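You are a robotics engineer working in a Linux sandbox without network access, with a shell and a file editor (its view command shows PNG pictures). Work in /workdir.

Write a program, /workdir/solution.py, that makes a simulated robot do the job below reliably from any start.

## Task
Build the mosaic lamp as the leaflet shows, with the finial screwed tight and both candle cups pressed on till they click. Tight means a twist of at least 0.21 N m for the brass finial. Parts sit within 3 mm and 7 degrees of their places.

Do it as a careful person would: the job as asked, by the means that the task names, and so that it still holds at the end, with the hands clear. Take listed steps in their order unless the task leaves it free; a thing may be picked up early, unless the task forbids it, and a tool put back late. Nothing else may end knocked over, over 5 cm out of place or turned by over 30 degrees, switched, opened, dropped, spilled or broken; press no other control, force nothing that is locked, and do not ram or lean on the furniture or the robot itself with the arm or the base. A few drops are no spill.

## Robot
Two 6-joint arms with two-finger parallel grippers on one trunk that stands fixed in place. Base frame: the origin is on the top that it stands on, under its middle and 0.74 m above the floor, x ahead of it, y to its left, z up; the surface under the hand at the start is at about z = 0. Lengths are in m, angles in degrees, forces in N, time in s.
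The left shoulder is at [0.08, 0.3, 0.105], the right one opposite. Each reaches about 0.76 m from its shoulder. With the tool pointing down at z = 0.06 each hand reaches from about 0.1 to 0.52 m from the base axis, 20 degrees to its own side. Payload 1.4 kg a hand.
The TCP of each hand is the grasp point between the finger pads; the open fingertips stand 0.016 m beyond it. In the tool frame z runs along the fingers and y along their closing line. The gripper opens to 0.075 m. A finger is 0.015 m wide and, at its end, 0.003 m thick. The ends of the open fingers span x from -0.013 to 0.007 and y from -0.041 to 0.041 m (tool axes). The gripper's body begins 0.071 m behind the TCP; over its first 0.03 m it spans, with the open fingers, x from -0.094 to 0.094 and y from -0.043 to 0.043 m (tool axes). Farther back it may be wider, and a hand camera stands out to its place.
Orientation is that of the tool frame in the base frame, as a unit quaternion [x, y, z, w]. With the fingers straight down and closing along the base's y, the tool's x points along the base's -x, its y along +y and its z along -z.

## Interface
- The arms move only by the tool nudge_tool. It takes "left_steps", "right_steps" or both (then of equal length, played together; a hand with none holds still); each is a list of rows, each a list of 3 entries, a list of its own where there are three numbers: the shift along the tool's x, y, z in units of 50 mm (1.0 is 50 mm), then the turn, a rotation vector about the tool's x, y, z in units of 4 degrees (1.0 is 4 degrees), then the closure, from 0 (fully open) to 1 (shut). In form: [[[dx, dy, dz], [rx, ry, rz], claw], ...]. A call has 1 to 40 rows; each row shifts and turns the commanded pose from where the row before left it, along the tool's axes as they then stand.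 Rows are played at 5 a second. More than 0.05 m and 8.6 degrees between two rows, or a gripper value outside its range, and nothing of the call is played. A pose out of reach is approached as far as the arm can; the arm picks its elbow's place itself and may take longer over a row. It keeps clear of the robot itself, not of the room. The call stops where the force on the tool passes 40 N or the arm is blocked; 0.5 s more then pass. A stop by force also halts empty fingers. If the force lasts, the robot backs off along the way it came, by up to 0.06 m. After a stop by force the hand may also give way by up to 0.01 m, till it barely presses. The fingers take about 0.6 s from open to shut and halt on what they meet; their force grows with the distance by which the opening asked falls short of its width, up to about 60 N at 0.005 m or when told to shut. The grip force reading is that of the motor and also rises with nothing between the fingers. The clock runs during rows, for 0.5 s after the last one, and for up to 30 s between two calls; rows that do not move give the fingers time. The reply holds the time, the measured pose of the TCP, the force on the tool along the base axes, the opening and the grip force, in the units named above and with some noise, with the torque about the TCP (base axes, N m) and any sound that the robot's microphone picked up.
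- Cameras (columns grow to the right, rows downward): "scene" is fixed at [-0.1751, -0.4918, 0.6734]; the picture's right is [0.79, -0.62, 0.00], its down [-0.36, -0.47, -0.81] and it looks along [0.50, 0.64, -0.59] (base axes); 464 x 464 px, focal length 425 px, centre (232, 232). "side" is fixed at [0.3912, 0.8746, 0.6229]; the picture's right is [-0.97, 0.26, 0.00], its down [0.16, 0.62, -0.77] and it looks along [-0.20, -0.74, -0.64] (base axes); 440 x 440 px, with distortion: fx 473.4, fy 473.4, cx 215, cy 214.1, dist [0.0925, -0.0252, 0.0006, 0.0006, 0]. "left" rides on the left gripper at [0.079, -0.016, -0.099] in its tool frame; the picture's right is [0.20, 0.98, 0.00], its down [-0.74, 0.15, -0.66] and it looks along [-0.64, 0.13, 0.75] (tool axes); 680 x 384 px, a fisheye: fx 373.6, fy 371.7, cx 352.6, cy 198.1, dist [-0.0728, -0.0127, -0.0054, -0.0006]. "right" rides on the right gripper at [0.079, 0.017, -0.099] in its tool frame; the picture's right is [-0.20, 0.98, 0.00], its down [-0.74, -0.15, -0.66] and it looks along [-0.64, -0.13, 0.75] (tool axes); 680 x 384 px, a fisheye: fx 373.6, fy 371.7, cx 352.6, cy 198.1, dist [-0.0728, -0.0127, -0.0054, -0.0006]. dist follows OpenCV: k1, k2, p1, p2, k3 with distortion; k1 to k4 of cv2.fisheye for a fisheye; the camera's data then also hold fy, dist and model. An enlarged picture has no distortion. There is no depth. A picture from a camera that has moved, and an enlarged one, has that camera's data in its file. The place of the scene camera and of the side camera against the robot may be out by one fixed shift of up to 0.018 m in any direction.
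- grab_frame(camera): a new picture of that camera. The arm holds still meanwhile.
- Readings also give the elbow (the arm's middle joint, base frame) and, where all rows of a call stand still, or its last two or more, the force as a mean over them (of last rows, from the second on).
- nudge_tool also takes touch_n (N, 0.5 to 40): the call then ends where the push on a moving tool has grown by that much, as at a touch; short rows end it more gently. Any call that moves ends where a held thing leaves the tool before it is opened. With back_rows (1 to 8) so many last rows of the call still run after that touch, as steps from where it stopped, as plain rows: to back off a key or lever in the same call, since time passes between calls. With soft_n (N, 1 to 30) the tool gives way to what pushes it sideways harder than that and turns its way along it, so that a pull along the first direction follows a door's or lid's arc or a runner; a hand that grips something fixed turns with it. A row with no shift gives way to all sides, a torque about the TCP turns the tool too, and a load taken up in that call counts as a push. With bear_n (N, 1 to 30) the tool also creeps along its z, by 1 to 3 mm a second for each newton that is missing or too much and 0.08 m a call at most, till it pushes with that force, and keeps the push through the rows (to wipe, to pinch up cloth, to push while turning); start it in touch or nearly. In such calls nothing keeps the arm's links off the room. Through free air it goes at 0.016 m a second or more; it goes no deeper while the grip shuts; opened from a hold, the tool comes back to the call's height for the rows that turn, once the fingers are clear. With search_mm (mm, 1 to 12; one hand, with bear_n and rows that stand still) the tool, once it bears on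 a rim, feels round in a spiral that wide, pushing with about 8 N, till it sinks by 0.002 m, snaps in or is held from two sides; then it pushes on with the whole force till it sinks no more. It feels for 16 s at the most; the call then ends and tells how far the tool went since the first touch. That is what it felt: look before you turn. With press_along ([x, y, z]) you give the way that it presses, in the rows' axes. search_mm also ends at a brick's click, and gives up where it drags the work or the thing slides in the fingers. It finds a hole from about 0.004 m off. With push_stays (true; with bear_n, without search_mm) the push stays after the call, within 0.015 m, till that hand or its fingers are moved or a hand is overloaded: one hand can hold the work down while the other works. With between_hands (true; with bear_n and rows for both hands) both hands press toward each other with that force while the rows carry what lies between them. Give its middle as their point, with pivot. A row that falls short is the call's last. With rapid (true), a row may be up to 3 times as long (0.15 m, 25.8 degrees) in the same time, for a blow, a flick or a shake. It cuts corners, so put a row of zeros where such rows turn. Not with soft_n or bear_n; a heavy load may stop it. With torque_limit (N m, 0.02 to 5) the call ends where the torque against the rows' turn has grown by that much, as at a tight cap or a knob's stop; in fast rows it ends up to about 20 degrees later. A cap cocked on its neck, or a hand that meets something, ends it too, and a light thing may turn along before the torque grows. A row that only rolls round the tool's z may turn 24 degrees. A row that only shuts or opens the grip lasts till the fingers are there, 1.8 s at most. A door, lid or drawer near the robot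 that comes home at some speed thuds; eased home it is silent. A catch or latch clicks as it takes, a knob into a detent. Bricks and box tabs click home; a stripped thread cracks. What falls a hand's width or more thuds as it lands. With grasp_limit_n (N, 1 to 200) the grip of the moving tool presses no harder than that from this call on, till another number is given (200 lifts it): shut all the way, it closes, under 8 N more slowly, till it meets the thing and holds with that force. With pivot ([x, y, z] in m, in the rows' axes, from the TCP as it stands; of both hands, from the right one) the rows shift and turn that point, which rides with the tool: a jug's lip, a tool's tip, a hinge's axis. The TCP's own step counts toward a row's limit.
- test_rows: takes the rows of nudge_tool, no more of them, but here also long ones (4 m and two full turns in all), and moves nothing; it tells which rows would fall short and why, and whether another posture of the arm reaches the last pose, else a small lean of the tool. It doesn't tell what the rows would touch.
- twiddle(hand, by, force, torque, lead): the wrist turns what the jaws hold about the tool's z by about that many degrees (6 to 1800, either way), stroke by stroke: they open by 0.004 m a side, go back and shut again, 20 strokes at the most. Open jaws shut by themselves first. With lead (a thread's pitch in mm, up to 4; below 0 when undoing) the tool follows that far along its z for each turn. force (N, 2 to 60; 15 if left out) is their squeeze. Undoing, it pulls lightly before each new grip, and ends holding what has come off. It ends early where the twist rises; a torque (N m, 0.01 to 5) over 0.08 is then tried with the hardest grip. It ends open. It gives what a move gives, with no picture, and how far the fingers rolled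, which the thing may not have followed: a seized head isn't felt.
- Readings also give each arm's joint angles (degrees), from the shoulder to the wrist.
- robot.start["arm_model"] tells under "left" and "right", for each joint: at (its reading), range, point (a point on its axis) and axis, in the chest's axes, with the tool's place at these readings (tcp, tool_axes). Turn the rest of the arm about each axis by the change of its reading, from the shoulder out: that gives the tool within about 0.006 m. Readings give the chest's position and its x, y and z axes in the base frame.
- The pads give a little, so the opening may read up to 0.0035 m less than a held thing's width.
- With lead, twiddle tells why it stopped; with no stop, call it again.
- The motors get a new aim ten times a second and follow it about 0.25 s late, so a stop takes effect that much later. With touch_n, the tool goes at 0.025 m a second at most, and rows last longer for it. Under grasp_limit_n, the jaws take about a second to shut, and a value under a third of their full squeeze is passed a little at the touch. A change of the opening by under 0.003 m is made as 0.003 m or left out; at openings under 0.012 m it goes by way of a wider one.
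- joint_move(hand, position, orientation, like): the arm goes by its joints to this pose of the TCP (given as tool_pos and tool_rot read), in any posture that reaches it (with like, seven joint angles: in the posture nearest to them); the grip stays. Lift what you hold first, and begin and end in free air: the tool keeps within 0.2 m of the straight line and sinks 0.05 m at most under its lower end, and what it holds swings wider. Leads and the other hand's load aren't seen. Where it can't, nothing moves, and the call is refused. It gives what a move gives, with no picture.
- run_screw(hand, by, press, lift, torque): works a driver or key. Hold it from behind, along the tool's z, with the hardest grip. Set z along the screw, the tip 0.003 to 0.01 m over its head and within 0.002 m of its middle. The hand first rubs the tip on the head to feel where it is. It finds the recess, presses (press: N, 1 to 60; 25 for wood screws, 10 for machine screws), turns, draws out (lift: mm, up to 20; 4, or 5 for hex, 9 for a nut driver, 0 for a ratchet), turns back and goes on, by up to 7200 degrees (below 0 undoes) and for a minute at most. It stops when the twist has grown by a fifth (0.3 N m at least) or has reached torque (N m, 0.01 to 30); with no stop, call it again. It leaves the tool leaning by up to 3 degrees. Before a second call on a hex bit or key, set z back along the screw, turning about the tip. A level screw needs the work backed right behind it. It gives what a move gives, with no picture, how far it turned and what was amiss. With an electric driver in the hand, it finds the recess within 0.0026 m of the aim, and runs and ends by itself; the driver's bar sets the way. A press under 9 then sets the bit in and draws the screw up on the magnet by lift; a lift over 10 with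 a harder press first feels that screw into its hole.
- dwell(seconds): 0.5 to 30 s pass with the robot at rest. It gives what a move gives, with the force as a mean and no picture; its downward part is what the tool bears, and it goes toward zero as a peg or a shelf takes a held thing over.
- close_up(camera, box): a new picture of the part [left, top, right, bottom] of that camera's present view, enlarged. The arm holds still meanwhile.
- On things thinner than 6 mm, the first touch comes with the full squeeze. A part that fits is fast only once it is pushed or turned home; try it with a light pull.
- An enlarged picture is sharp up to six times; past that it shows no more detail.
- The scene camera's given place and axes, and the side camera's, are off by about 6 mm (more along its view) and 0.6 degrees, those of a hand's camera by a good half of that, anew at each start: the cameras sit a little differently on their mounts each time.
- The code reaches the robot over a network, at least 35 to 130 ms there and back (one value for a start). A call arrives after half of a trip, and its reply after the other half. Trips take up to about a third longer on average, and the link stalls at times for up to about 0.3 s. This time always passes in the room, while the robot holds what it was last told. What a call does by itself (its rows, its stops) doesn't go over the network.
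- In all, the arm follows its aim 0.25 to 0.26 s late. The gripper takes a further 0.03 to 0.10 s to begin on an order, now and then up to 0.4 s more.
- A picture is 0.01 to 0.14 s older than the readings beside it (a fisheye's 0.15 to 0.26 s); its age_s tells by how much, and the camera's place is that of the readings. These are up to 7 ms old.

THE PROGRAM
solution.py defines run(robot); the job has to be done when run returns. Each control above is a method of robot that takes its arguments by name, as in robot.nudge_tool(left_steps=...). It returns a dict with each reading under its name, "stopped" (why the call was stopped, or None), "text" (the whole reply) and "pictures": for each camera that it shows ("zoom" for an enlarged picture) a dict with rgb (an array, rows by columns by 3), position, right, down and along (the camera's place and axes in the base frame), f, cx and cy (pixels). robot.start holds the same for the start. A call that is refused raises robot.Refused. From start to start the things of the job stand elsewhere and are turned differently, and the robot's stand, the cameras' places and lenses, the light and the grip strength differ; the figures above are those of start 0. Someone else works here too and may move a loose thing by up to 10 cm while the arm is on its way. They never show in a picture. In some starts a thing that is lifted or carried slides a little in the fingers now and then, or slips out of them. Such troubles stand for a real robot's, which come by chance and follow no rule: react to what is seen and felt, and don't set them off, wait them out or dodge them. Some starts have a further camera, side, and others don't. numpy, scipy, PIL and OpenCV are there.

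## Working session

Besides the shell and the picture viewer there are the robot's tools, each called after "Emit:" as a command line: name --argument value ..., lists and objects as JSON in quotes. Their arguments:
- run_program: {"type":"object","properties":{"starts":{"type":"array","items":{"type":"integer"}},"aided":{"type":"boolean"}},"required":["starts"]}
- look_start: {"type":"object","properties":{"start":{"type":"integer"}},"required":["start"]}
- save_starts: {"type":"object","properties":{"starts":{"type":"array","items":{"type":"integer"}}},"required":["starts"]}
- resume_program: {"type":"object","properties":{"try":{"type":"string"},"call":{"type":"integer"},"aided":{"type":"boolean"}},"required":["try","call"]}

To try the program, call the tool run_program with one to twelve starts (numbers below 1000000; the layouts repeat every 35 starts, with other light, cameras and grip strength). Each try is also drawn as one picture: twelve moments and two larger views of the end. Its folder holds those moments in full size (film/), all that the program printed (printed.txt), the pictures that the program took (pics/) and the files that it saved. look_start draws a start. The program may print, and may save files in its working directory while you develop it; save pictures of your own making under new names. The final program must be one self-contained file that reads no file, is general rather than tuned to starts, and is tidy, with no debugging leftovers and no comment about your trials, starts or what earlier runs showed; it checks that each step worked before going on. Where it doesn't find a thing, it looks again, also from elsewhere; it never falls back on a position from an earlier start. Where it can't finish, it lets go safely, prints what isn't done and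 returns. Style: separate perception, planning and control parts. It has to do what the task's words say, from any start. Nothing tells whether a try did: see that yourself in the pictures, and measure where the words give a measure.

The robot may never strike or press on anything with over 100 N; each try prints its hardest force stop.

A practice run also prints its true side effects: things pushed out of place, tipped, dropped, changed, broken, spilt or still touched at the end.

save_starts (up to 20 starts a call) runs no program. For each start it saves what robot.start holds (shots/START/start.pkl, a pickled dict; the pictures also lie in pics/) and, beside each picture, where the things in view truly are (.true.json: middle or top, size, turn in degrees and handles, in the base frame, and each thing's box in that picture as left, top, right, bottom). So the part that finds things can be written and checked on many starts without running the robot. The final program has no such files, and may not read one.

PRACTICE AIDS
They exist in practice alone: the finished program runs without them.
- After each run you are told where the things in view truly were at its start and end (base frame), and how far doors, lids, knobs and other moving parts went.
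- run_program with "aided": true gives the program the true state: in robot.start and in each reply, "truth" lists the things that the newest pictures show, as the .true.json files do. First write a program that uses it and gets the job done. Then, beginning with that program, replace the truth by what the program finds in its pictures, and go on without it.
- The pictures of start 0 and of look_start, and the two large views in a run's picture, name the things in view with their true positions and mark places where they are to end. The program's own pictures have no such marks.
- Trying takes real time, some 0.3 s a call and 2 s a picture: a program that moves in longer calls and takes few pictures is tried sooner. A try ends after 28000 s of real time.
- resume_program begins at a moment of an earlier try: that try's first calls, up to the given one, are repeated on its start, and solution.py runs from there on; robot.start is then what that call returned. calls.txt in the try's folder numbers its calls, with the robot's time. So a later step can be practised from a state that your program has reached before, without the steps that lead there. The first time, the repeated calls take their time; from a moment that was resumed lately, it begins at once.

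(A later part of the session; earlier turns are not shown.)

View /workdir/dev/end_4042.png

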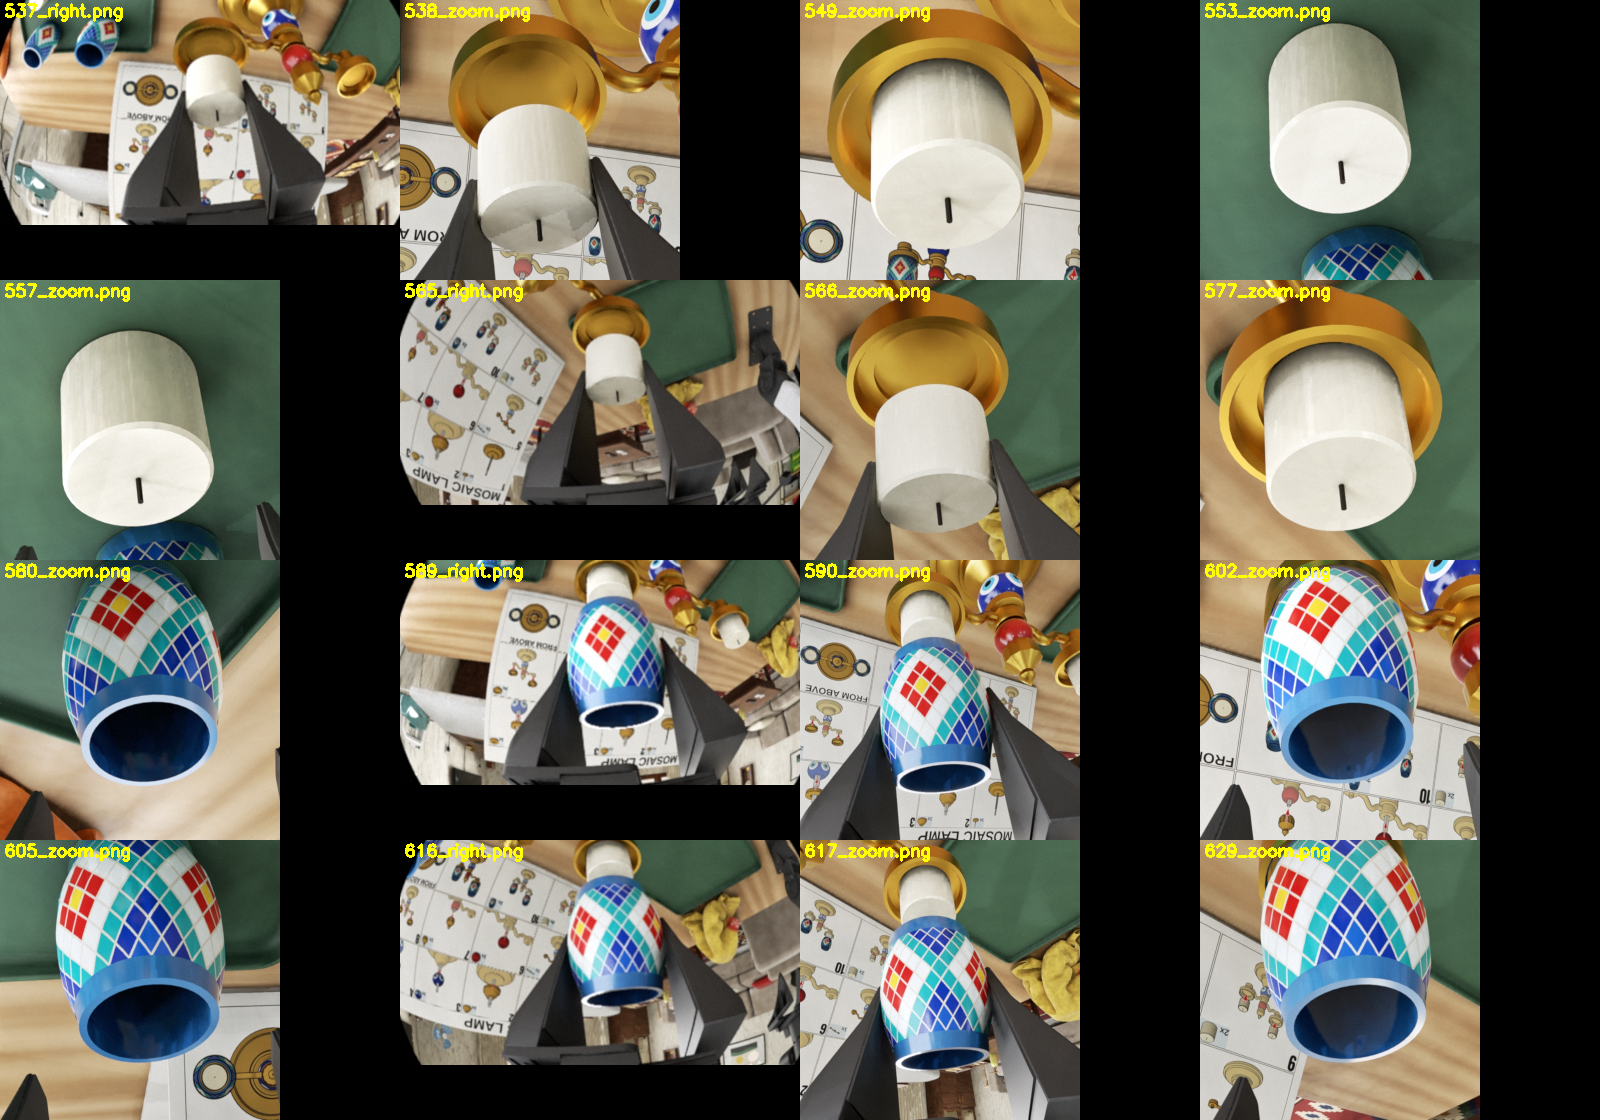

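View /workdir/dev/end_4054.png

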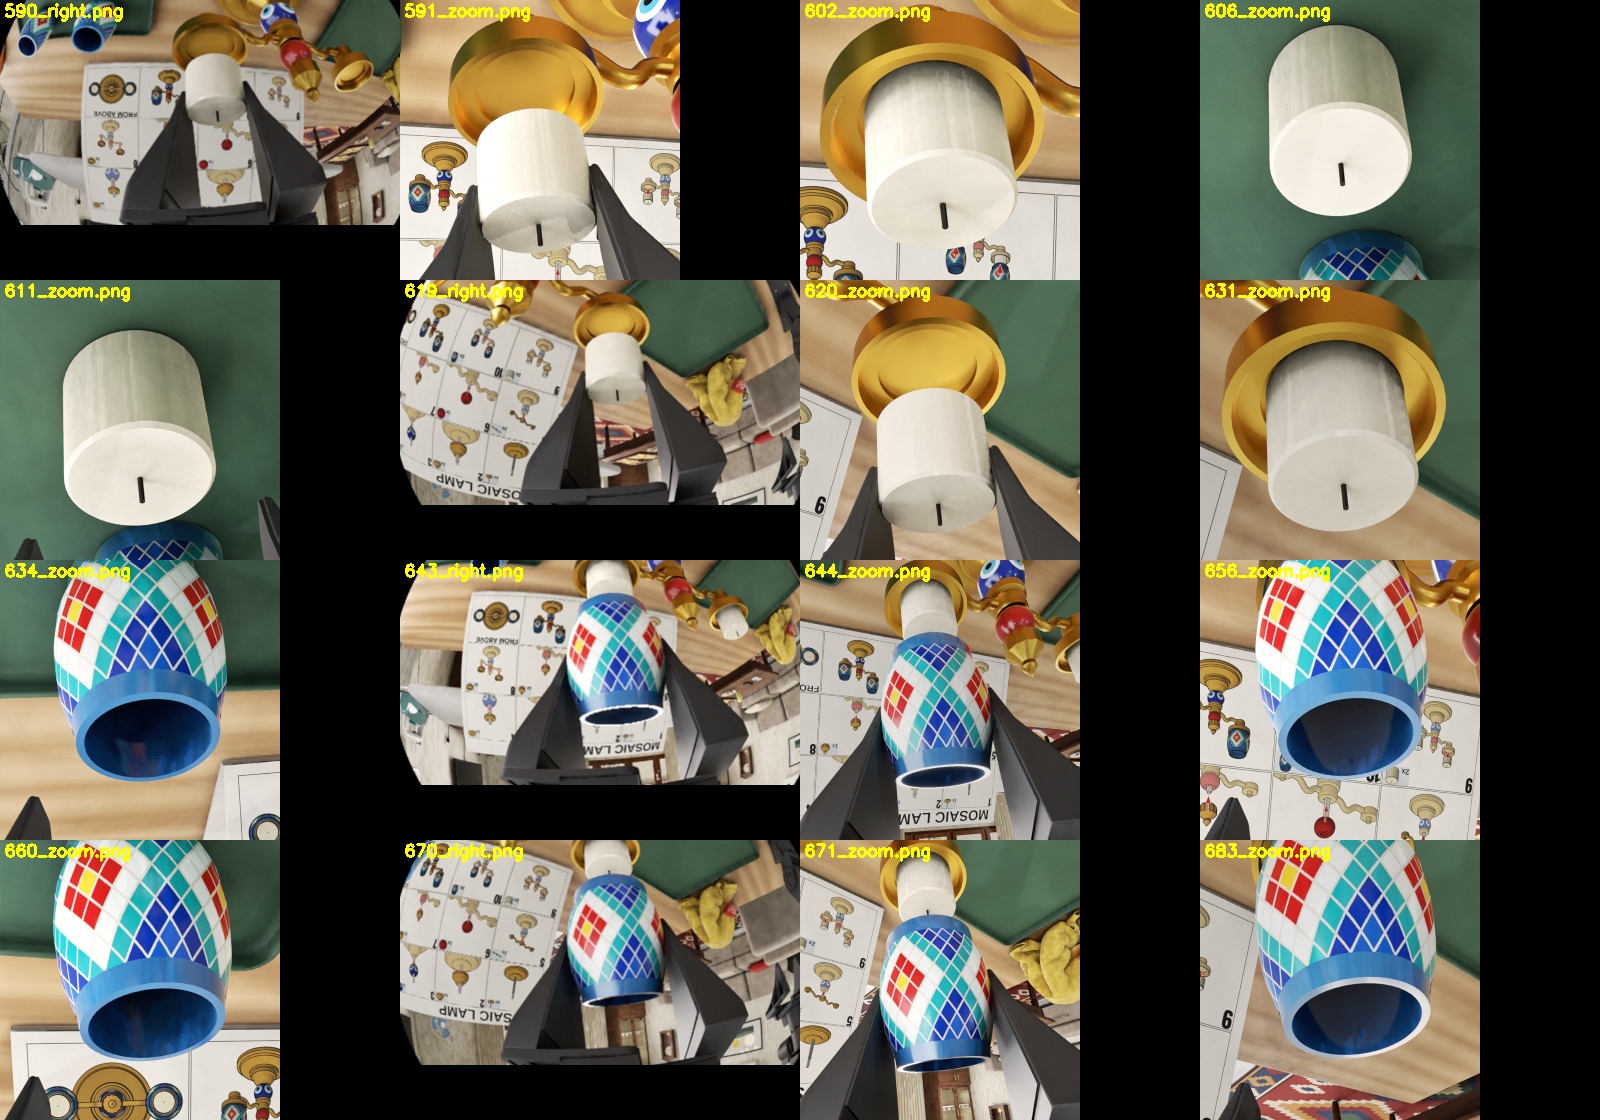

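```bash
cd /workdir && wc -l src/* && cat src/80_job.py
```

```text
    25 src/00_head.py
   142 src/10_geometry.py
   160 src/20_shapes.py
    80 src/21_parts.py
   197 src/30_vision.py
    91 src/31_search.py
   157 src/35_map.py
   318 src/38_scene.py
   348 src/50_plan.py
   199 src/60_control.py
   155 src/65_skills.py
   462 src/80_job.py
  2334 total
# ======================================================================================
# The job
# ======================================================================================

ATTEMPTS = 8
BRACKET_LEAD = 0.9 * DEG      # allows for the finial dragging the bracket round as it tightens


class Job:
    def __init__(self, robot):
        self.scene = Scene(KINDS)
        reply = robot.dwell(seconds=1.0)
        self.arms = {hand: Arm(robot, hand, self.scene.estimate, reply) for hand in HANDS}
        self.arm = self.arms["left"]      # the arm at work; the other one keeps out of its way
        self.tried = []                   # the tool poses of all grasps so far
        self.missed = set()               # parts that have been searched for in vain
        self.trusted = {self.scene.foot}  # parts that need not show while one is put on them

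    # ---- getting about ----

    def go(self, hand, joints):
        """Brings an arm to a posture over whatever is in the way, the other arm parked."""
        for other in self.arms.values():
            if other.hand != hand:
                self.park(other)
        self.arm = self.arms[hand]
        self.travel(self.arm, joints)

    def travel(self, arm, joints):
        load = apply(arm.grip, arm.part.shape.hull) if arm.part else None
        route = Room(self.scene).route(arm.hand, arm.aim, joints, Body(arm.opening, load))
        if route is None:
            dev_say("NOWAY", arm.hand, arm.aim / DEG, joints / DEG)  #DEV
            raise NoWay(f"the {arm.hand} arm has no free way")
        arm.view, arm.trim = None, arm.trim / 2
        arm.follow(route, 0.025 if arm.part else 0.04)

    def park(self, arm):
        if abs(arm.aim - posture(arm.hand, PARKED)).max() > 3 * DEG:
            self.travel(arm, posture(arm.hand, PARKED))

    def hover(self, hand, tool, height=0.0):
        joints = self.scene.estimate.joints(hand, moved(tool, UP * height))
        if joint_room(joints) < -DEG:
            raise Trouble(f"a pose is out of the {hand} arm's reach")
        self.go(hand, joints)

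    def tour(self, outlooks):
        """Goes to those hands' postures that there is a free way to, giving the arm at each."""
        for hand, joints in outlooks:
            if not self.arms[hand].clears_body(self.scene.estimate.tool(hand, joints), 0):
                continue
            try:
                self.go(hand, joints)
            except NoWay:
                continue
            yield self.arm

    # ---- finding the parts ----

    def scan(self, parts, height):
        """Looks for parts from where the arm is, checking each find in a close-up."""
        scene, look = self.scene, self.arm.look()
        scene.calibrate(look)
        missing = set()
        for part in sorted(parts, key=lambda part: -part.shape.radius):
            if part.kind in missing or not scene.is_wanted(look, part):
                continue
            if not any(scene.confirm(self.arm.look(apply(at, part.shape.hull)), part, at, height)
                       for at in scene.candidates(look, part)):
                missing.add(part.kind)
        return look

    def survey(self):
        """Looks the table over with both hands, finding the parts and calibrating the arms."""
        scene, looks = self.scene, []
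        for hand in HANDS:
            outlooks = [(hand, posture(hand, degrees)) for degrees in SURVEY]
            for number, arm in enumerate(self.tour(outlooks)):
                if number < 3:
                    scene.calibrate_fingers(arm.look(), arm.opening)
                looks.append(self.scan(scene.parts, 0.5 * MM))
        for look in looks:
            scene.calibrate(look)
        for part in scene.known():
            if sum(part in look.sighted for look in looks) < 2:
                part.mark = part.home = None
        scene.work_area = [scene.place(part)[:3, 3] for part in scene.known()]
        dev_scene(self)  #DEV
        for part in scene.parts:
            if not part.mark:
                self.search(part)

    def search(self, part):
        """Looks for a part from where the arm is, and then from all over."""
        scene, part.mark = self.scene, None
        may_have_fallen = part.home and part is not scene.foot and not part.shape.turn_period
        outlooks = plan_search(Room(scene), self.arm.hand, part.last_place)
        for _ in chain([self.arm], self.tour(outlooks)):
            look = self.scan([part], 3 * MM)
            if may_have_fallen:
                self.examine(look, part)
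            if part.mark and self.is_real(part):
                scene.work_area.append(scene.place(part)[:3, 3])
                dev_say("found", part.kind, apply(scene.place(part), part.shape.middle) / MM, tilt_of(scene.place(part)) / DEG, dev_truth(part.kind, scene.place(part)))  #DEV
                return
            part.mark = None
        failure = DeadEnd if part in self.missed else Trouble
        self.missed.add(part)
        raise failure(f"the {part.kind} is nowhere to be seen")

    def examine(self, look, part):
        """Where a look seems to show a part, makes out from several sides how it stands or lies."""
        scene, shape = self.scene, part.shape
        points = [apply(scene.place(part), shape.middle)] if part.mark else []
        around, part.mark = SIDES * np.hypot(shape.radius, shape.height / 2), None
        for point in points or scene.fallen_places(look, part):
            if poses := scene.fallen_poses(self.arm.look(point + around), part, point):
                point = apply(poses[0], shape.middle)
                scene.obstacles.append(point + around)
                try:
                    looks = list(self.close_ups(point + around))
                finally:
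                    scene.obstacles.pop()
                poses += [at for look in looks[1:] for at in scene.fallen_poses(look, part, point)]
                return scene.settle(looks, part, poses)

    def is_real(self, part):
        """Checks from elsewhere that a find beyond the other parts is not a mere drawing."""
        room, at = Room(self.scene), self.scene.place(part)
        return room.contains(at[:3, 3]) or any(
            self.scene.follow(arm.look(apply(at, part.shape.hull)), part, 2 * MM)
            for arm in self.tour(islice(plan_views(room, at[:3, 3], WIDE_VIEW), 2)))

    def close_ups(self, points):
        """Gives close-ups of points: from where the arm is if it sees them, then from elsewhere."""
        if self.arm.sees(points):
            yield self.arm.look(points)
        for arm in self.tour(plan_views(Room(self.scene), points.mean(0), CLOSE_VIEW)):
            self.scene.calibrate(arm.look())
            yield arm.look(points)

    def find_lamp(self):
        """Finds the foot anew, and with it all that is built on it."""
        self.scene.is_stem_measured = False
        self.search(self.scene.foot)
        for step in STEPS:
            if self.scene.parts[step.part].built_in:
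                self.assume_seated(step, 2 * MM, MM, 0.5 * DEG)

    def assume_seated(self, step, *sigmas):
        """Starts a built-in part's place afresh from that of its base; its turn stays."""
        part = self.scene.parts[step.part]
        seat = pose(self.target(step)[:3, 3], UP * yaw_of(self.scene.place(part)))
        self.scene.assume(part, seat, *sigmas)

    def measure_stem(self):
        """Finds how the square stem is turned, as the mean of what several looks show."""
        shoulder = self.scene.place(self.scene.foot) @ pose(UP * SHOULDER_HEIGHT)
        looks = self.close_ups(apply(shoulder, SHOULDER.solids[0].hull))
        scores, yaws = np.reshape([self.scene.measure_stem(look) for look in looks], (-1, 2)).T
        if scores.max(initial=0) < GOOD_SCORE:
            raise Trouble("the square stem is not to be made out")
        self.scene.stem_yaw = np.angle(scores ** 8 @ np.exp(4j * yaws)) / 4
        self.scene.is_stem_measured = True

    def target(self, step):
        """The upright pose in which a step's part is to rest."""
        base = self.scene.place(self.scene.parts[step.base])
        return pose(apply(base, np.array([step.x, 0, step.entry]) * MM) - UP * step.rise,
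                    UP * (self.scene.stem_yaw + 90 * DEG + BRACKET_LEAD))

    # ---- taking a part ----

    def sight(self, part):
        """A part's pose, after a look has shown that it is still where it was."""
        if not self.scene.follow(self.arm.look(apply(self.scene.place(part), part.shape.hull)),
                                 part, 4 * MM):
            part.mark = None
            raise Trouble(f"the {part.kind} is not where it was")
        return self.scene.place(part)

    def take(self, part, plan, height):
        """Grasps a part as planned, after a look from a height and one from just above it."""
        scene, hold, on_part = self.scene, plan.hold, inverse(self.scene.place(part)) @ plan.pick
        self.tried.append(plan.pick)
        self.hover(plan.hand, plan.pick, height)
        arm = self.arm
        tool, arm.hold = self.sight(part) @ on_part, hold
        arm.open(hold.opening)
        just_above = part.shape.height + (5 - hold.tips) * MM
        if just_above < height - 0.01:
            arm.glide(moved(tool, UP * just_above))
            tool = self.sight(part) @ on_part
        arm.sink(moved(tool, UP * 4 * MM), 2)
        arm.glide(tool, 3 * MM)
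        if height_over(arm, tool) > 2.5 * MM:
            arm.glide(moved(tool, -UP * 3 * MM), 3 * MM)
        if height_over(arm, tool) > 4 * MM:
            scene.obstacles.append(beside_fingertips(tool, arm.opening))
            raise Trouble(f"the fingers met something beside the {part.kind}")
        arm.shut(hold.force)
        grip, part.mark = inverse(arm.tool) @ scene.place(part), None
        dev_say("shut", arm.opening, difference(arm.tool, tool) * DEV_UNITS)  #DEV
        if not max(hold.width - 7, 0.5) < arm.opening / MM < hold.width + 3:
            raise Trouble(f"the fingers did not close on the {part.kind}")
        grip[1, 3] = hold.aside * MM
        arm.part, arm.grip = part, grip

    def choose(self, part, hold, source, lift, target, rise):
        """The best plan (see plan_transfers) that the robot can follow, if possible with a
        grasp unlike those tried before; None if there is none."""
        def was_tried(plan):
            return any(length(difference(plan.pick, tool) / ([0.015] * 3 + [15 * DEG] * 3)) < 1
                       for tool in self.tried)

        plans = plan_transfers(Room(self.scene, part), part.kind, hold, source, lift, target, rise)
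        return next((plan for plan in sorted(plans, key=was_tried)
                     if self.arms[plan.hand].clears_body(plan.pick, lift)), None)

    def take_anyhow(self, part, height, *holds):
        """Grasps a part by the first hold that works, with no regard to where it goes."""
        at = self.scene.place(part)
        for hold in holds:
            if plan := self.choose(part, hold, at, height, at, height):
                dev_say("anyhow", part.kind, *plan.dbg)  #DEV
                return self.take(part, plan, height)
        raise Trouble(f"no hand can reach the {part.kind}")

    def plan(self, step, source):
        part, target = self.scene.parts[step.part], self.target(step)
        return self.choose(part, HOLDS[part.kind], source, PICK_HOVER, target, step.hover)

    def set_aside(self, step):
        """Sets the held part down where a part has stood, and from where it can be built in."""
        scene, arm, part = self.scene, self.arm, self.arm.part
        spots = plan_setting_down(Room(scene), arm.hand, part.shape, arm.grip, arm.hold.opening,
                                  scene.free_spots(part))
        if not spots:
            raise Trouble(f"there is no room to set the {part.kind} down")
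        spot = next((at for at in spots if self.plan(step, part.shape.standing(at))), spots[0])
        dev_say("aside", spot[:3, 3] / MM, tilt_of(spot) / DEG)  #DEV
        self.hover(arm.hand, spot @ inverse(arm.grip), SET_HOVER)
        arm.sink(moved(spot, UP * 0.012), 2)
        lower(arm, moved(spot, -UP * 2 * MM))
        scene.assume(part, part.shape.standing(arm.pose), 2 * MM, 1.5 * MM, 0.3 * DEG)
        part.last_place = spot[:3, 3]
        self.let_go(PICK_HOVER)

    def fetch(self, step):
        """Brings a step's part from the table to above its place, changing grip if need be."""
        scene, part = self.scene, self.scene.parts[step.part]
        for _ in range(4):
            if plan := self.plan(step, scene.place(part)):
                break
            was_lying = tilt_of(scene.place(part)) > STANDING_TILT
            self.take_anyhow(part, PICK_HOVER, *makeshift_holds(part.kind))
            self.arm.rise(PICK_HOVER)
            self.set_aside(step)
            if was_lying:
                self.search(part)
        else:
            raise Trouble(f"no hand can bring the {part.kind} to its place")
        dev_say("plan", part.kind, *plan.dbg)  #DEV
        self.take(part, plan, PICK_HOVER)
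        self.arm.rise(PICK_HOVER)
        self.hover(plan.hand, plan.place, step.hover)

    # ---- putting it in its place ----

    def line_up(self, step):
        """Looks at the held part above its base, to learn just where the two are."""
        scene, arm, part = self.scene, self.arm, self.arm.part
        base = scene.parts[step.base]
        before = self.target(step)  #DEV
        if base.kind == "bracket":
            self.assume_seated(step.base_step, 0.5 * MM, 0.4 * MM, 0.2 * DEG)
        overview = arm.look()
        scene.calibrate(overview)
        look = arm.look(np.vstack([apply(at, part.shape.solids[0].hull)
                                   for at in (arm.pose, self.target(step))]))
        for each in (overview, look) if part.kind == "bracket" else (look,):
            if (grip := scene.measure_grip(each, part, arm.grip)) is not None:
                dev_say("grip", difference(grip, arm.grip) * DEV_UNITS, "opening", arm.opening)  #DEV
                arm.grip = grip
        if grip is None:
            raise Trouble(f"the {part.kind} does not sit in the fingers as it should")
        scene.follow(look, base, MM)
        dev_say("base", base in look.sighted, [p.kind for p in overview.sighted if p.built_in], (self.target(step) - before)[:3, 3] / MM, "from foot", (self.target(step) - scene.place(scene.foot))[:3, 3] / MM)  #DEV
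        sighted = overview.sighted | look.sighted
        if base not in sighted | self.trusted or not any(seen.built_in for seen in sighted):
            raise Trouble(f"the {base.kind} is not where it was")

    def seat(self, step):
        """The step's target, turned as nearly like the held part as its shape allows."""
        target, held = self.target(step), self.arm.pose
        period = self.arm.part.shape.turn_period
        turn = wrap(yaw_of(target) - yaw_of(held), period) if period else 0
        return pose(target[:3, 3], UP * (yaw_of(held) + turn))

    def join(self, step):
        """Brings the held part home, from above its place or from part of the way."""
        arm, kind = self.arm, self.arm.part.kind
        if height_over(arm, self.target(step)) > step.rise + 5 * MM:
            self.line_up(step)
            arm.sink(moved(self.seat(step), UP * (step.rise + 3 * MM)), 4)
            dev_say("above", difference(arm.pose, moved(self.seat(step), UP * (step.rise + 3 * MM))) * DEV_UNITS)  #DEV
        seat, arm.heard = self.seat(step), ""
        slide_on(arm, moved(seat, UP * LOOSE_HEIGHT.get(kind, 0)))
        if kind == "cup":
            press_home(arm, seat)
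        elif kind == "finial":
            screwing = Screwing(arm, seat, turning_range(
                Room(self.scene), arm.hand, seat, arm.grip, step.rise, arm.hold.opening))
            screwing.run_down()
            screwing.tighten()

    def let_go(self, rise):
        """Opens the fingers and draws the hand straight up."""
        if self.arm.part:
            self.arm.release()
        self.arm.rise(rise)
        self.arm.open(OPEN)

    def find_on_lamp(self, step, height=0.0, sigma=4 * MM):
        """Looks for a step's part about this high over its seat; a second look follows
        where the first one leaves a doubt.  Tells whether it rests in its place."""
        scene, part = self.scene, self.scene.parts[step.part]
        guess, sightings = moved(self.target(step), UP * height), 0
        scene.assume(part, guess, 1.2 * MM, sigma, 3 * DEG)
        for look in self.close_ups(apply(guess, part.shape.hull)):
            sightings += scene.follow(look, part, 2 * MM)
            scene.calibrate(look)
            dev_say("placed", sightings, difference(scene.place(part), self.target(step)) * DEV_UNITS, dev_truth(part.kind, guess))  #DEV
            if sightings == 2 or sightings and self.is_seated(step):
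                break
        if not sightings:
            part.mark = None
        return self.is_seated(step)

    def is_seated(self, step):
        part = self.scene.parts[step.part]
        if not part.mark:
            return False
        at = inverse(self.target(step)) @ self.scene.place(part)
        return length(at[:2, 3]) < 4 * MM and abs(at[2, 3]) < 2.8 * MM and tilt_of(at) < 4.5 * DEG

    def leave(self, step):
        """Lets go of the part on the lamp; tells whether it rests in its place."""
        height = height_over(self.arm, self.target(step))
        self.let_go(step.hover - height)
        if height > 2 * SEATED:
            return self.find_on_lamp(step, height)
        return self.find_on_lamp(step, sigma=MM)

    def true_up(self, step):
        """Turns the bracket to the middle of its play on the square stem."""
        part = self.scene.parts[step.part]
        for _ in range(2):
            skew = wrap(yaw_of(self.scene.place(part)) - yaw_of(self.target(step)), np.pi)
            if abs(skew) > DEG:
                self.take_anyhow(part, step.hover, HOLDS[part.kind])
                self.arm.glide(under_part(self.arm, self.seat(step)))
                if not self.leave(step):
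                    raise Trouble(f"the {part.kind} did not stay in its place")

    # ---- a step as a whole ----

    def build(self, step):
        """One attempt at a step, from wherever its part is now."""
        scene, part = self.scene, self.scene.parts[step.part]
        if not scene.foot.mark:
            self.find_lamp()
        if not self.arm.part:
            if self.is_seated(step) and part.kind != "finial":
                return
            if part.kind == "bracket" and not scene.is_stem_measured:
                self.measure_stem()
            if not part.mark:
                self.search(part)
            if part in scene.on_table():
                self.fetch(step)
            else:
                height = max(step.hover - (scene.place(part) - self.target(step))[2, 3], SET_HOVER)
                self.take_anyhow(part, height, HOLDS[part.kind])
                draw_off(self.arm, height)
        self.join(step)
        if not self.leave(step):
            raise Trouble(f"the {part.kind} does not rest in its place")
        if part.kind == "bracket":
            self.true_up(step)

    def recover(self, step, afresh):
        """Gets clear after a failed attempt.  With afresh, a held part goes back on the table."""
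        arm, part = self.arm, self.scene.parts[step.part]
        offset = (arm.pose - self.target(step))[:3, 3] if self.scene.foot.mark else np.ones(3)
        is_over_lamp = length(offset[:2]) < 0.03
        if arm.part and arm.closure < 1:
            arm.release()
        if not arm.part:
            if arm.closure:
                arm.open(arm.hold.opening)
                self.let_go(step.hover + arm.hold.pinch * MM - offset[2]
                            if is_over_lamp else PICK_HOVER)
            if (is_over_lamp or afresh) and self.scene.foot.mark and not part.mark:
                self.find_on_lamp(step)
        elif is_over_lamp and not draw_off(arm, step.hover - offset[2]):
            self.leave(step)
        elif afresh or not is_over_lamp:
            self.set_aside(step)
            self.search(part)
            self.find_lamp()
            if step.base_step:
                self.recheck(step.base_step)

    def recheck(self, step):
        """Makes sure that an earlier step still holds, and does it again if it doesn't."""
        part = self.scene.parts[step.part]
        part.built_in = self.find_on_lamp(step)
        if not part.built_in:
            self.carry_out(step)
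        self.trusted.add(part)

    def carry_out(self, step):
        for attempt in range(ATTEMPTS):
            try:
                if attempt:
                    self.recover(step, afresh=attempt % 2 == 0)
                self.build(step)
                self.scene.parts[step.part].built_in = True
                return
            except Trouble as trouble:
                print(f"Attempt {attempt + 1} at the {KINDS[step.part]} failed: {trouble}.")
                dev_say("TROUBLE", trouble, dev_truth(KINDS[step.part], self.arm.tool))  #DEV
        with suppress(Trouble):
            self.recover(step, afresh=True)
        raise DeadEnd(f"the {KINDS[step.part]} cannot be built in")

    def withdraw(self):
        """Brings the hands clear; what is still held is first set down where it is."""
        if self.arm.part:
            lower(self.arm, moved(self.arm.pose, -UP * self.arm.pose[2, 3]))
            self.let_go(PICK_HOVER)
        for arm in self.arms.values():
            self.park(arm)


def run(robot):
    job = Job(robot)
    try:
        job.survey()
        for step in STEPS:
            dev_checkpoint(job, step)  #DEV
            job.carry_out(step)
        print("The lamp is built.")
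    except (Trouble, DeadEnd) as trouble:
        missing = ", ".join(part.kind for part in job.scene.parts if not part.built_in)
        print(f"Stopped, as {trouble}.  Not built in: {missing}.")
    try:
        job.withdraw()
    except Trouble as trouble:
        print(f"The hands are not parked, as {trouble}.")
```

```bash
cd /workdir && cat src/65_skills.py src/21_parts.py
```

```text
# ======================================================================================
# Control: joining a held part to the lamp
# ======================================================================================

SEATED = 1.2 * MM
LOOSE_HEIGHT = {"finial": 9 * MM, "cup": 6.8 * MM}    # over its seat, when just set on
THREAD_LENGTH, THREAD_PITCH = 7.6 * MM, 1.25 * MM
TIGHTENING_TWIST = 1.45 * 0.21                        # N m: what is asked, with a margin


def height_over(arm, target):
    return arm.pose[2, 3] - target[2, 3]


def under_part(arm, target):
    """The target, shifted to right under the held part."""
    return moved(target, (arm.pose - target)[:3, 3] * [1, 1, 0])


def lower(arm, target):
    """Lowers the held part till it is at the target or meets something; gives its height."""
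    stroke, aim = 9 * MM, np.inf
    while SEATED < height_over(arm, target) < aim + 3.5 * MM:
        aim = max(height_over(arm, target) - stroke, -2.5 * MM)
        arm.glide(moved(target, UP * aim), stroke / 3)
        stroke = 14 * MM
    dev_say("lowered", difference(arm.pose, target) * DEV_UNITS, arm.force)  #DEV
    return height_over(arm, target)


def draw_off(arm, height):
    """Lifts the held part by light pulls; tells whether it came along all the way."""
    start = arm.pose
    while (risen := height_over(arm, start)) < height - 3 * MM:
        arm.glide(moved(start, UP * (risen + 7 * MM)), 3 * MM)
        dev_say("drawn", difference(arm.pose, start) * DEV_UNITS, arm.force)  #DEV
        if height_over(arm, start) < risen + 3 * MM:
            arm.glide(moved(start, UP * risen))
            return False
    return True


def trial_offsets(is_round):
    """Shifts and turns by which to try a part that catches, the smallest first."""
    for radius, count in ((0, 1), (1.6 * MM, 6), (3.2 * MM, 9)):
        for i in range(count):
            angle = 2 * np.pi * i / count
            for twist in [0] if is_round else (0, 6, -6) if count == 1 else [(0, 5, -5)[i % 3]]:
                yield radius * np.array([np.cos(angle), np.sin(angle), 0]), UP * twist * DEG


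def slide_on(arm, target):
    """Slides the held part down to the target.  Where it catches, it is lifted a little
    and set down again, each time somewhat aside."""
    height = lower(arm, target)
    for trial, offset in enumerate(trial_offsets(not arm.part.shape.turn_period)):
        if height < SEATED * min(1 + trial / 4, 2):
            return
        aside = moved(target, *offset)
        arm.glide(moved(aside, UP * (height + 4 * MM)), 3 * MM)
        arm.glide(moved(aside, UP * max(height - 5 * MM, -2.5 * MM)), 3 * MM)
        dev_say("pecked", offset[0][:2] / MM, difference(arm.pose, target) * DEV_UNITS, arm.force)  #DEV
        if height_over(arm, target) < height - 2 * MM:
            lower(arm, aside)
        height = height_over(arm, target)
    if height > 2 * SEATED:
        raise Trouble(f"the {arm.part.kind} does not go down")


def press_home(arm, target):
    """Presses a cup that sits on its peg harder and harder, till it clicks."""
    def press(forces):
        joints = arm.joints_at(moved(target, UP * height_over(arm, target)))
        arm.play([joints] * len(forces), np.outer(forces, (0, 0, -1, 0, 0, 0)))
        dev_say("press", forces[-1], difference(arm.pose, target) * DEV_UNITS, arm.force, dev_truth("cup", target))  #DEV
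        return "snap" in arm.heard or "click" in arm.heard

    target = under_part(arm, target)
    for force in range(6, 28, 3):
        if press([force - 2, force - 1, force]):
            break
        if force >= 15 and height_over(arm, target) > LOOSE_HEIGHT["cup"]:
            break
    if not press(np.linspace(force, 0, 5)[1:]):
        raise Trouble("the cup did not click")


class Screwing:
    """Screws down the held finial, which sits on its thread, by strokes between two yaws."""

    def __init__(self, arm, target, yaws):
        self.arm, self.target = arm, under_part(arm, target)
        self.last_yaw, self.first_yaw = yaws
        self.yaw, self.height = 0.0, height_over(arm, target)

    def turn(self, yaw, step=7 * DEG, push=0.0, **options):
        """Turns the hand about the stem; tells whether it got all the way."""
        yaws = np.linspace(self.yaw, yaw, 2 + int(abs(yaw - self.yaw) / step))[1:]
        poses = [moved(self.target, UP * self.height, UP * angle) for angle in yaws]
        arrived = self.arm.play([self.arm.joints_at(at) for at in poses],
                                np.tile((0, 0, -push, 0, 0, 0), (len(poses), 1)), **options)
        middle = (self.yaw + yaw) / 2
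        self.yaw = yaw if arrived else middle + wrap(self.yaw_as_read() - middle)
        return arrived

    def yaw_as_read(self):
        return yaw_of(inverse(self.target) @ self.arm.pose)

    def relax(self):
        """Takes the strain off the finial."""
        self.turn(self.yaw + wrap(self.yaw_as_read() - self.yaw))

    def swing_back(self, yaw):
        self.arm.open(HOLDS["finial"].width * MM + 0.01)
        self.turn(yaw)

    def run_down(self):
        """Turns the finial with a light grip till it meets its seat."""
        stroke = (self.first_yaw - self.last_yaw) / (2 * np.pi)
        self.turn(self.first_yaw, push=1)
        for _ in range(int((THREAD_LENGTH / THREAD_PITCH + 3) / stroke)):
            self.arm.shut(HOLDS["finial"].force)
            is_free = self.turn(self.last_yaw, push=2, torque_limit=0.12)
            dev_say("turned", is_free, self.height / MM, difference(self.arm.pose, self.target)[:3] / MM, self.arm.moment[2], self.arm.opening, dev_truth("finial", self.target))  #DEV
            if height_over(self.arm, self.target) > LOOSE_HEIGHT["finial"] + SEATED:
                raise Trouble("the finial does not take its thread")
            sunk = THREAD_PITCH * (self.first_yaw - self.yaw) / (2 * np.pi)
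            self.height = max(min(self.height, THREAD_LENGTH) - sunk, 0)
            if not is_free and (self.height < 1.5 * MM or sunk < 0.1 * MM):
                return
            self.swing_back(self.first_yaw)
        raise Trouble("the finial does not come to its seat")

    def twists(self, count):
        """Turns on by small steps, and gives the twist that is read after each."""
        for _ in range(count):
            self.turn(self.yaw - 3 * DEG, 1.1 * DEG, push=2 * (self.arm.closure == 1))
            dev_say("twist", self.arm.moment[2], wrap(self.yaw_as_read() - self.yaw) / DEG, self.arm.opening, dev_truth("finial", self.target)[3:], dev_truth("bracket", self.target)[3:], dev_truth("foot", self.target))  #DEV
            yield self.arm.moment[2]

    def tighten(self):
        """Draws the finial tight with a hard grip, allowing for the wrist's own friction."""
        steps = min(int((self.first_yaw - self.last_yaw) / (3 * DEG)), 26)
        for force in (48, 60, 60):
            self.swing_back((self.first_yaw + self.last_yaw + 3 * DEG * steps) / 2)
            friction, twists = np.mean(list(self.twists(6))[1:]), []
            self.arm.shut(force)
            for twist in self.twists(steps - 6):
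                twists.append(twist - friction)
                if sum(twists[-3:]) / 3 > TIGHTENING_TWIST:
                    return self.relax()
            self.relax()
        raise Trouble("the finial does not draw tight")


# ======================================================================================
# Geometry: the lamp's parts and the gripper (sizes in mm)
# ======================================================================================

def bead(radius, height, bore, chamfer):
    limit = np.arcsin(height / 2 / radius)
    ball = [(radius * np.cos(a), height / 2 + radius * np.sin(a))
            for a in np.linspace(-limit, limit, 15)]
    return Shape(Lathe([(bore, chamfer, 0.05), (bore + chamfer, 0, 0.05), (*ball[0], 0.05),
                        *ball[1:-1], (*ball[-1], 0.05), (bore + chamfer, height, 0.05),
                        (bore, height - chamfer, 0.05)]))


def square_bar(side, bottom, top, rounding=0.0):
    """A square bar that shows its upright edges and those of its top."""
    low, high, lid = ([(x * half, y * half, z) for x, y in ((1, 1), (-1, 1), (-1, -1), (1, -1))]
                      for half, z in ((side / 2 - rounding, bottom), (side / 2 - rounding, top),
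                                      (side / 2, top)))
    return Block(low + high, [*zip(low, high), *zip(lid, lid[1:] + lid[:1])], spacing=0.4)


PEG_X = 80
PAD = [(0, 0), (13, 0), (13, 12, 0.05), (3.7, 12, 0.2), (3.7, 20, 0.1), (2.4, 21.5, 0.05),
       (0, 21.5)]
SHAPES = {
    "foot": Shape(
        Lathe([(0, 0.4), (62, 0.4), (62, 7.8, 0.05), (56, 11, 0.1), (51.8, 17), (42, 22.8),
               (33, 25, 0.1), (32, 29, 0.05), (0, 29)], blur=0.3),
        Block(list(product((-4.5, 4.5), (-4.5, 4.5), (29, 121)))),
        Lathe([(0, 121), (3.8, 121), (3.8, 157), (2.8, 159, 0.05), (0, 159)], blur=0.2)),
    "bell": Shape(
        Lathe([(6.35, 0), (28, 0), (28, 9, 0.05), (24.5, 13.2), (20.4, 20.8), (14.8, 27.4),
               (13, 32, 0.05), (7.85, 32, 0.05), (6.35, 30.5, 0.05)], blur=0.15)),
    "blue bead": bead(21, 34, 6.35, 1.5),
    "collar": Shape(
        Lathe([(6.35, 1.5, 0.05), (7.85, 0, 0.05), (14, 0), (17, 2, 0.05), (17, 10, 0.05),
               (14, 12), (7.85, 12, 0.05), (6.35, 10.5, 0.05)], blur=0.15)),
    "bracket": Shape(
        Lathe([(0, 0), (13, 0), (13.5, 3), (13.5, 13), (13, 16, 0.05), (0, 16)], blur=0.3),
        Lathe(PAD, -PEG_X, blur=0.2), Lathe(PAD, PEG_X, blur=0.2),
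        square_bar(8.7, 15.9, 16), turn_period=180 * DEG),
    "red bead": bead(15.5, 24, 4.5, 1.2),
    "finial": Shape(
        Lathe([(0, 9), (4.1, 9), (4.1, 0, 0.2), (10.9, 0, 0.3), (14.1, 5.4), (14.1, 16.8, 0.4),
               (4.7, 26.6, 0.1), (5.9, 30.6, 0.05), (0, 39.3)], blur=0.3)),
    "cup": Shape(
        Lathe([(0, 0), (10.6, 0), (10.6, 12), (27.1, 14.7), (28, 27, 0.05), (25.65, 26.9, 0.05),
               (24.8, 19.9, 0.15), (18.6, 19.95, 0.05), (18.6, 16), (0, 16)], blur=0.2)),
    "candle": Shape(
        Lathe([(0, 0.3), (18, 0.3, 0.1), (18, 30.45, 0.05), (17.2, 32, 0.2), (0, 32)]),
        Lathe([(0, 31.5), (0.6, 31.5), (0.6, 38.5), (0, 38.5)], blur=0.05)),
    "shade": Shape(
        Lathe([(21.5, 0.6, 0.05), (24.1, 0.6, 0.05), (24.1, 8), (28.1, 20), (28.8, 34),
               (26.8, 48), (22.3, 62), (22.3, 70, 0.05), (19.6, 70, 0.05)], blur=0.4)),
}
SHOULDER = Shape(square_bar(7.95, -9, 0, rounding=0.14),
                 Block([(3.7 * np.cos(a), 3.7 * np.sin(a), z)
                        for a in np.arange(0, 360, 20) * DEG for z in (0.3, 38)]))
SHOULDER_HEIGHT = 121 * MM      # where the foot's square stem ends and its thread begins

OPEN = 0.075
PAD_MIDDLE = UP * 8 * MM
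CAMERA_MOUNT = {"left": pose((0.079, -0.0164, -0.0995), (-0.5999, -0.4874, 1.3041)),
                "right": pose((0.079, 0.0164, -0.0995), (-0.5142, -0.6328, 1.6901))}


def gripper_shape(opening):
    """The fingers and the plate behind them as a hand's camera sees them, in the tool's frame."""
    solids = [Block(list(product((-90, 9), (-70, 70), (-61, -85))))]
    for side in (-1, 1):
        tip, nail, heel, waist, shoulder, web, root, base, back = [1, side, 1] * (np.array([
            (6.1, 0, 15.2), (7, 2.5, 15.4), (-6.7, 0, 14.7), (7.3, 7.2, -12.3), (7.3, 22.7, -49.2),
            (-52.3, 1.9, -41.1), (7.3, 2.4, -64), (7.3, 23, -64), (-71, 2.4, -64)])
            + [0, opening / 2 / MM, 0])
        solids.append(Block([tip, nail, heel, waist, root, back],
                            [(nail, waist), (tip, heel), (heel, web), (tip, nail)]))
        solids.append(Block([waist, shoulder, base, root, back], [(waist, shoulder)]))
    return Shape(*solids, turn_period=360 * DEG)
```

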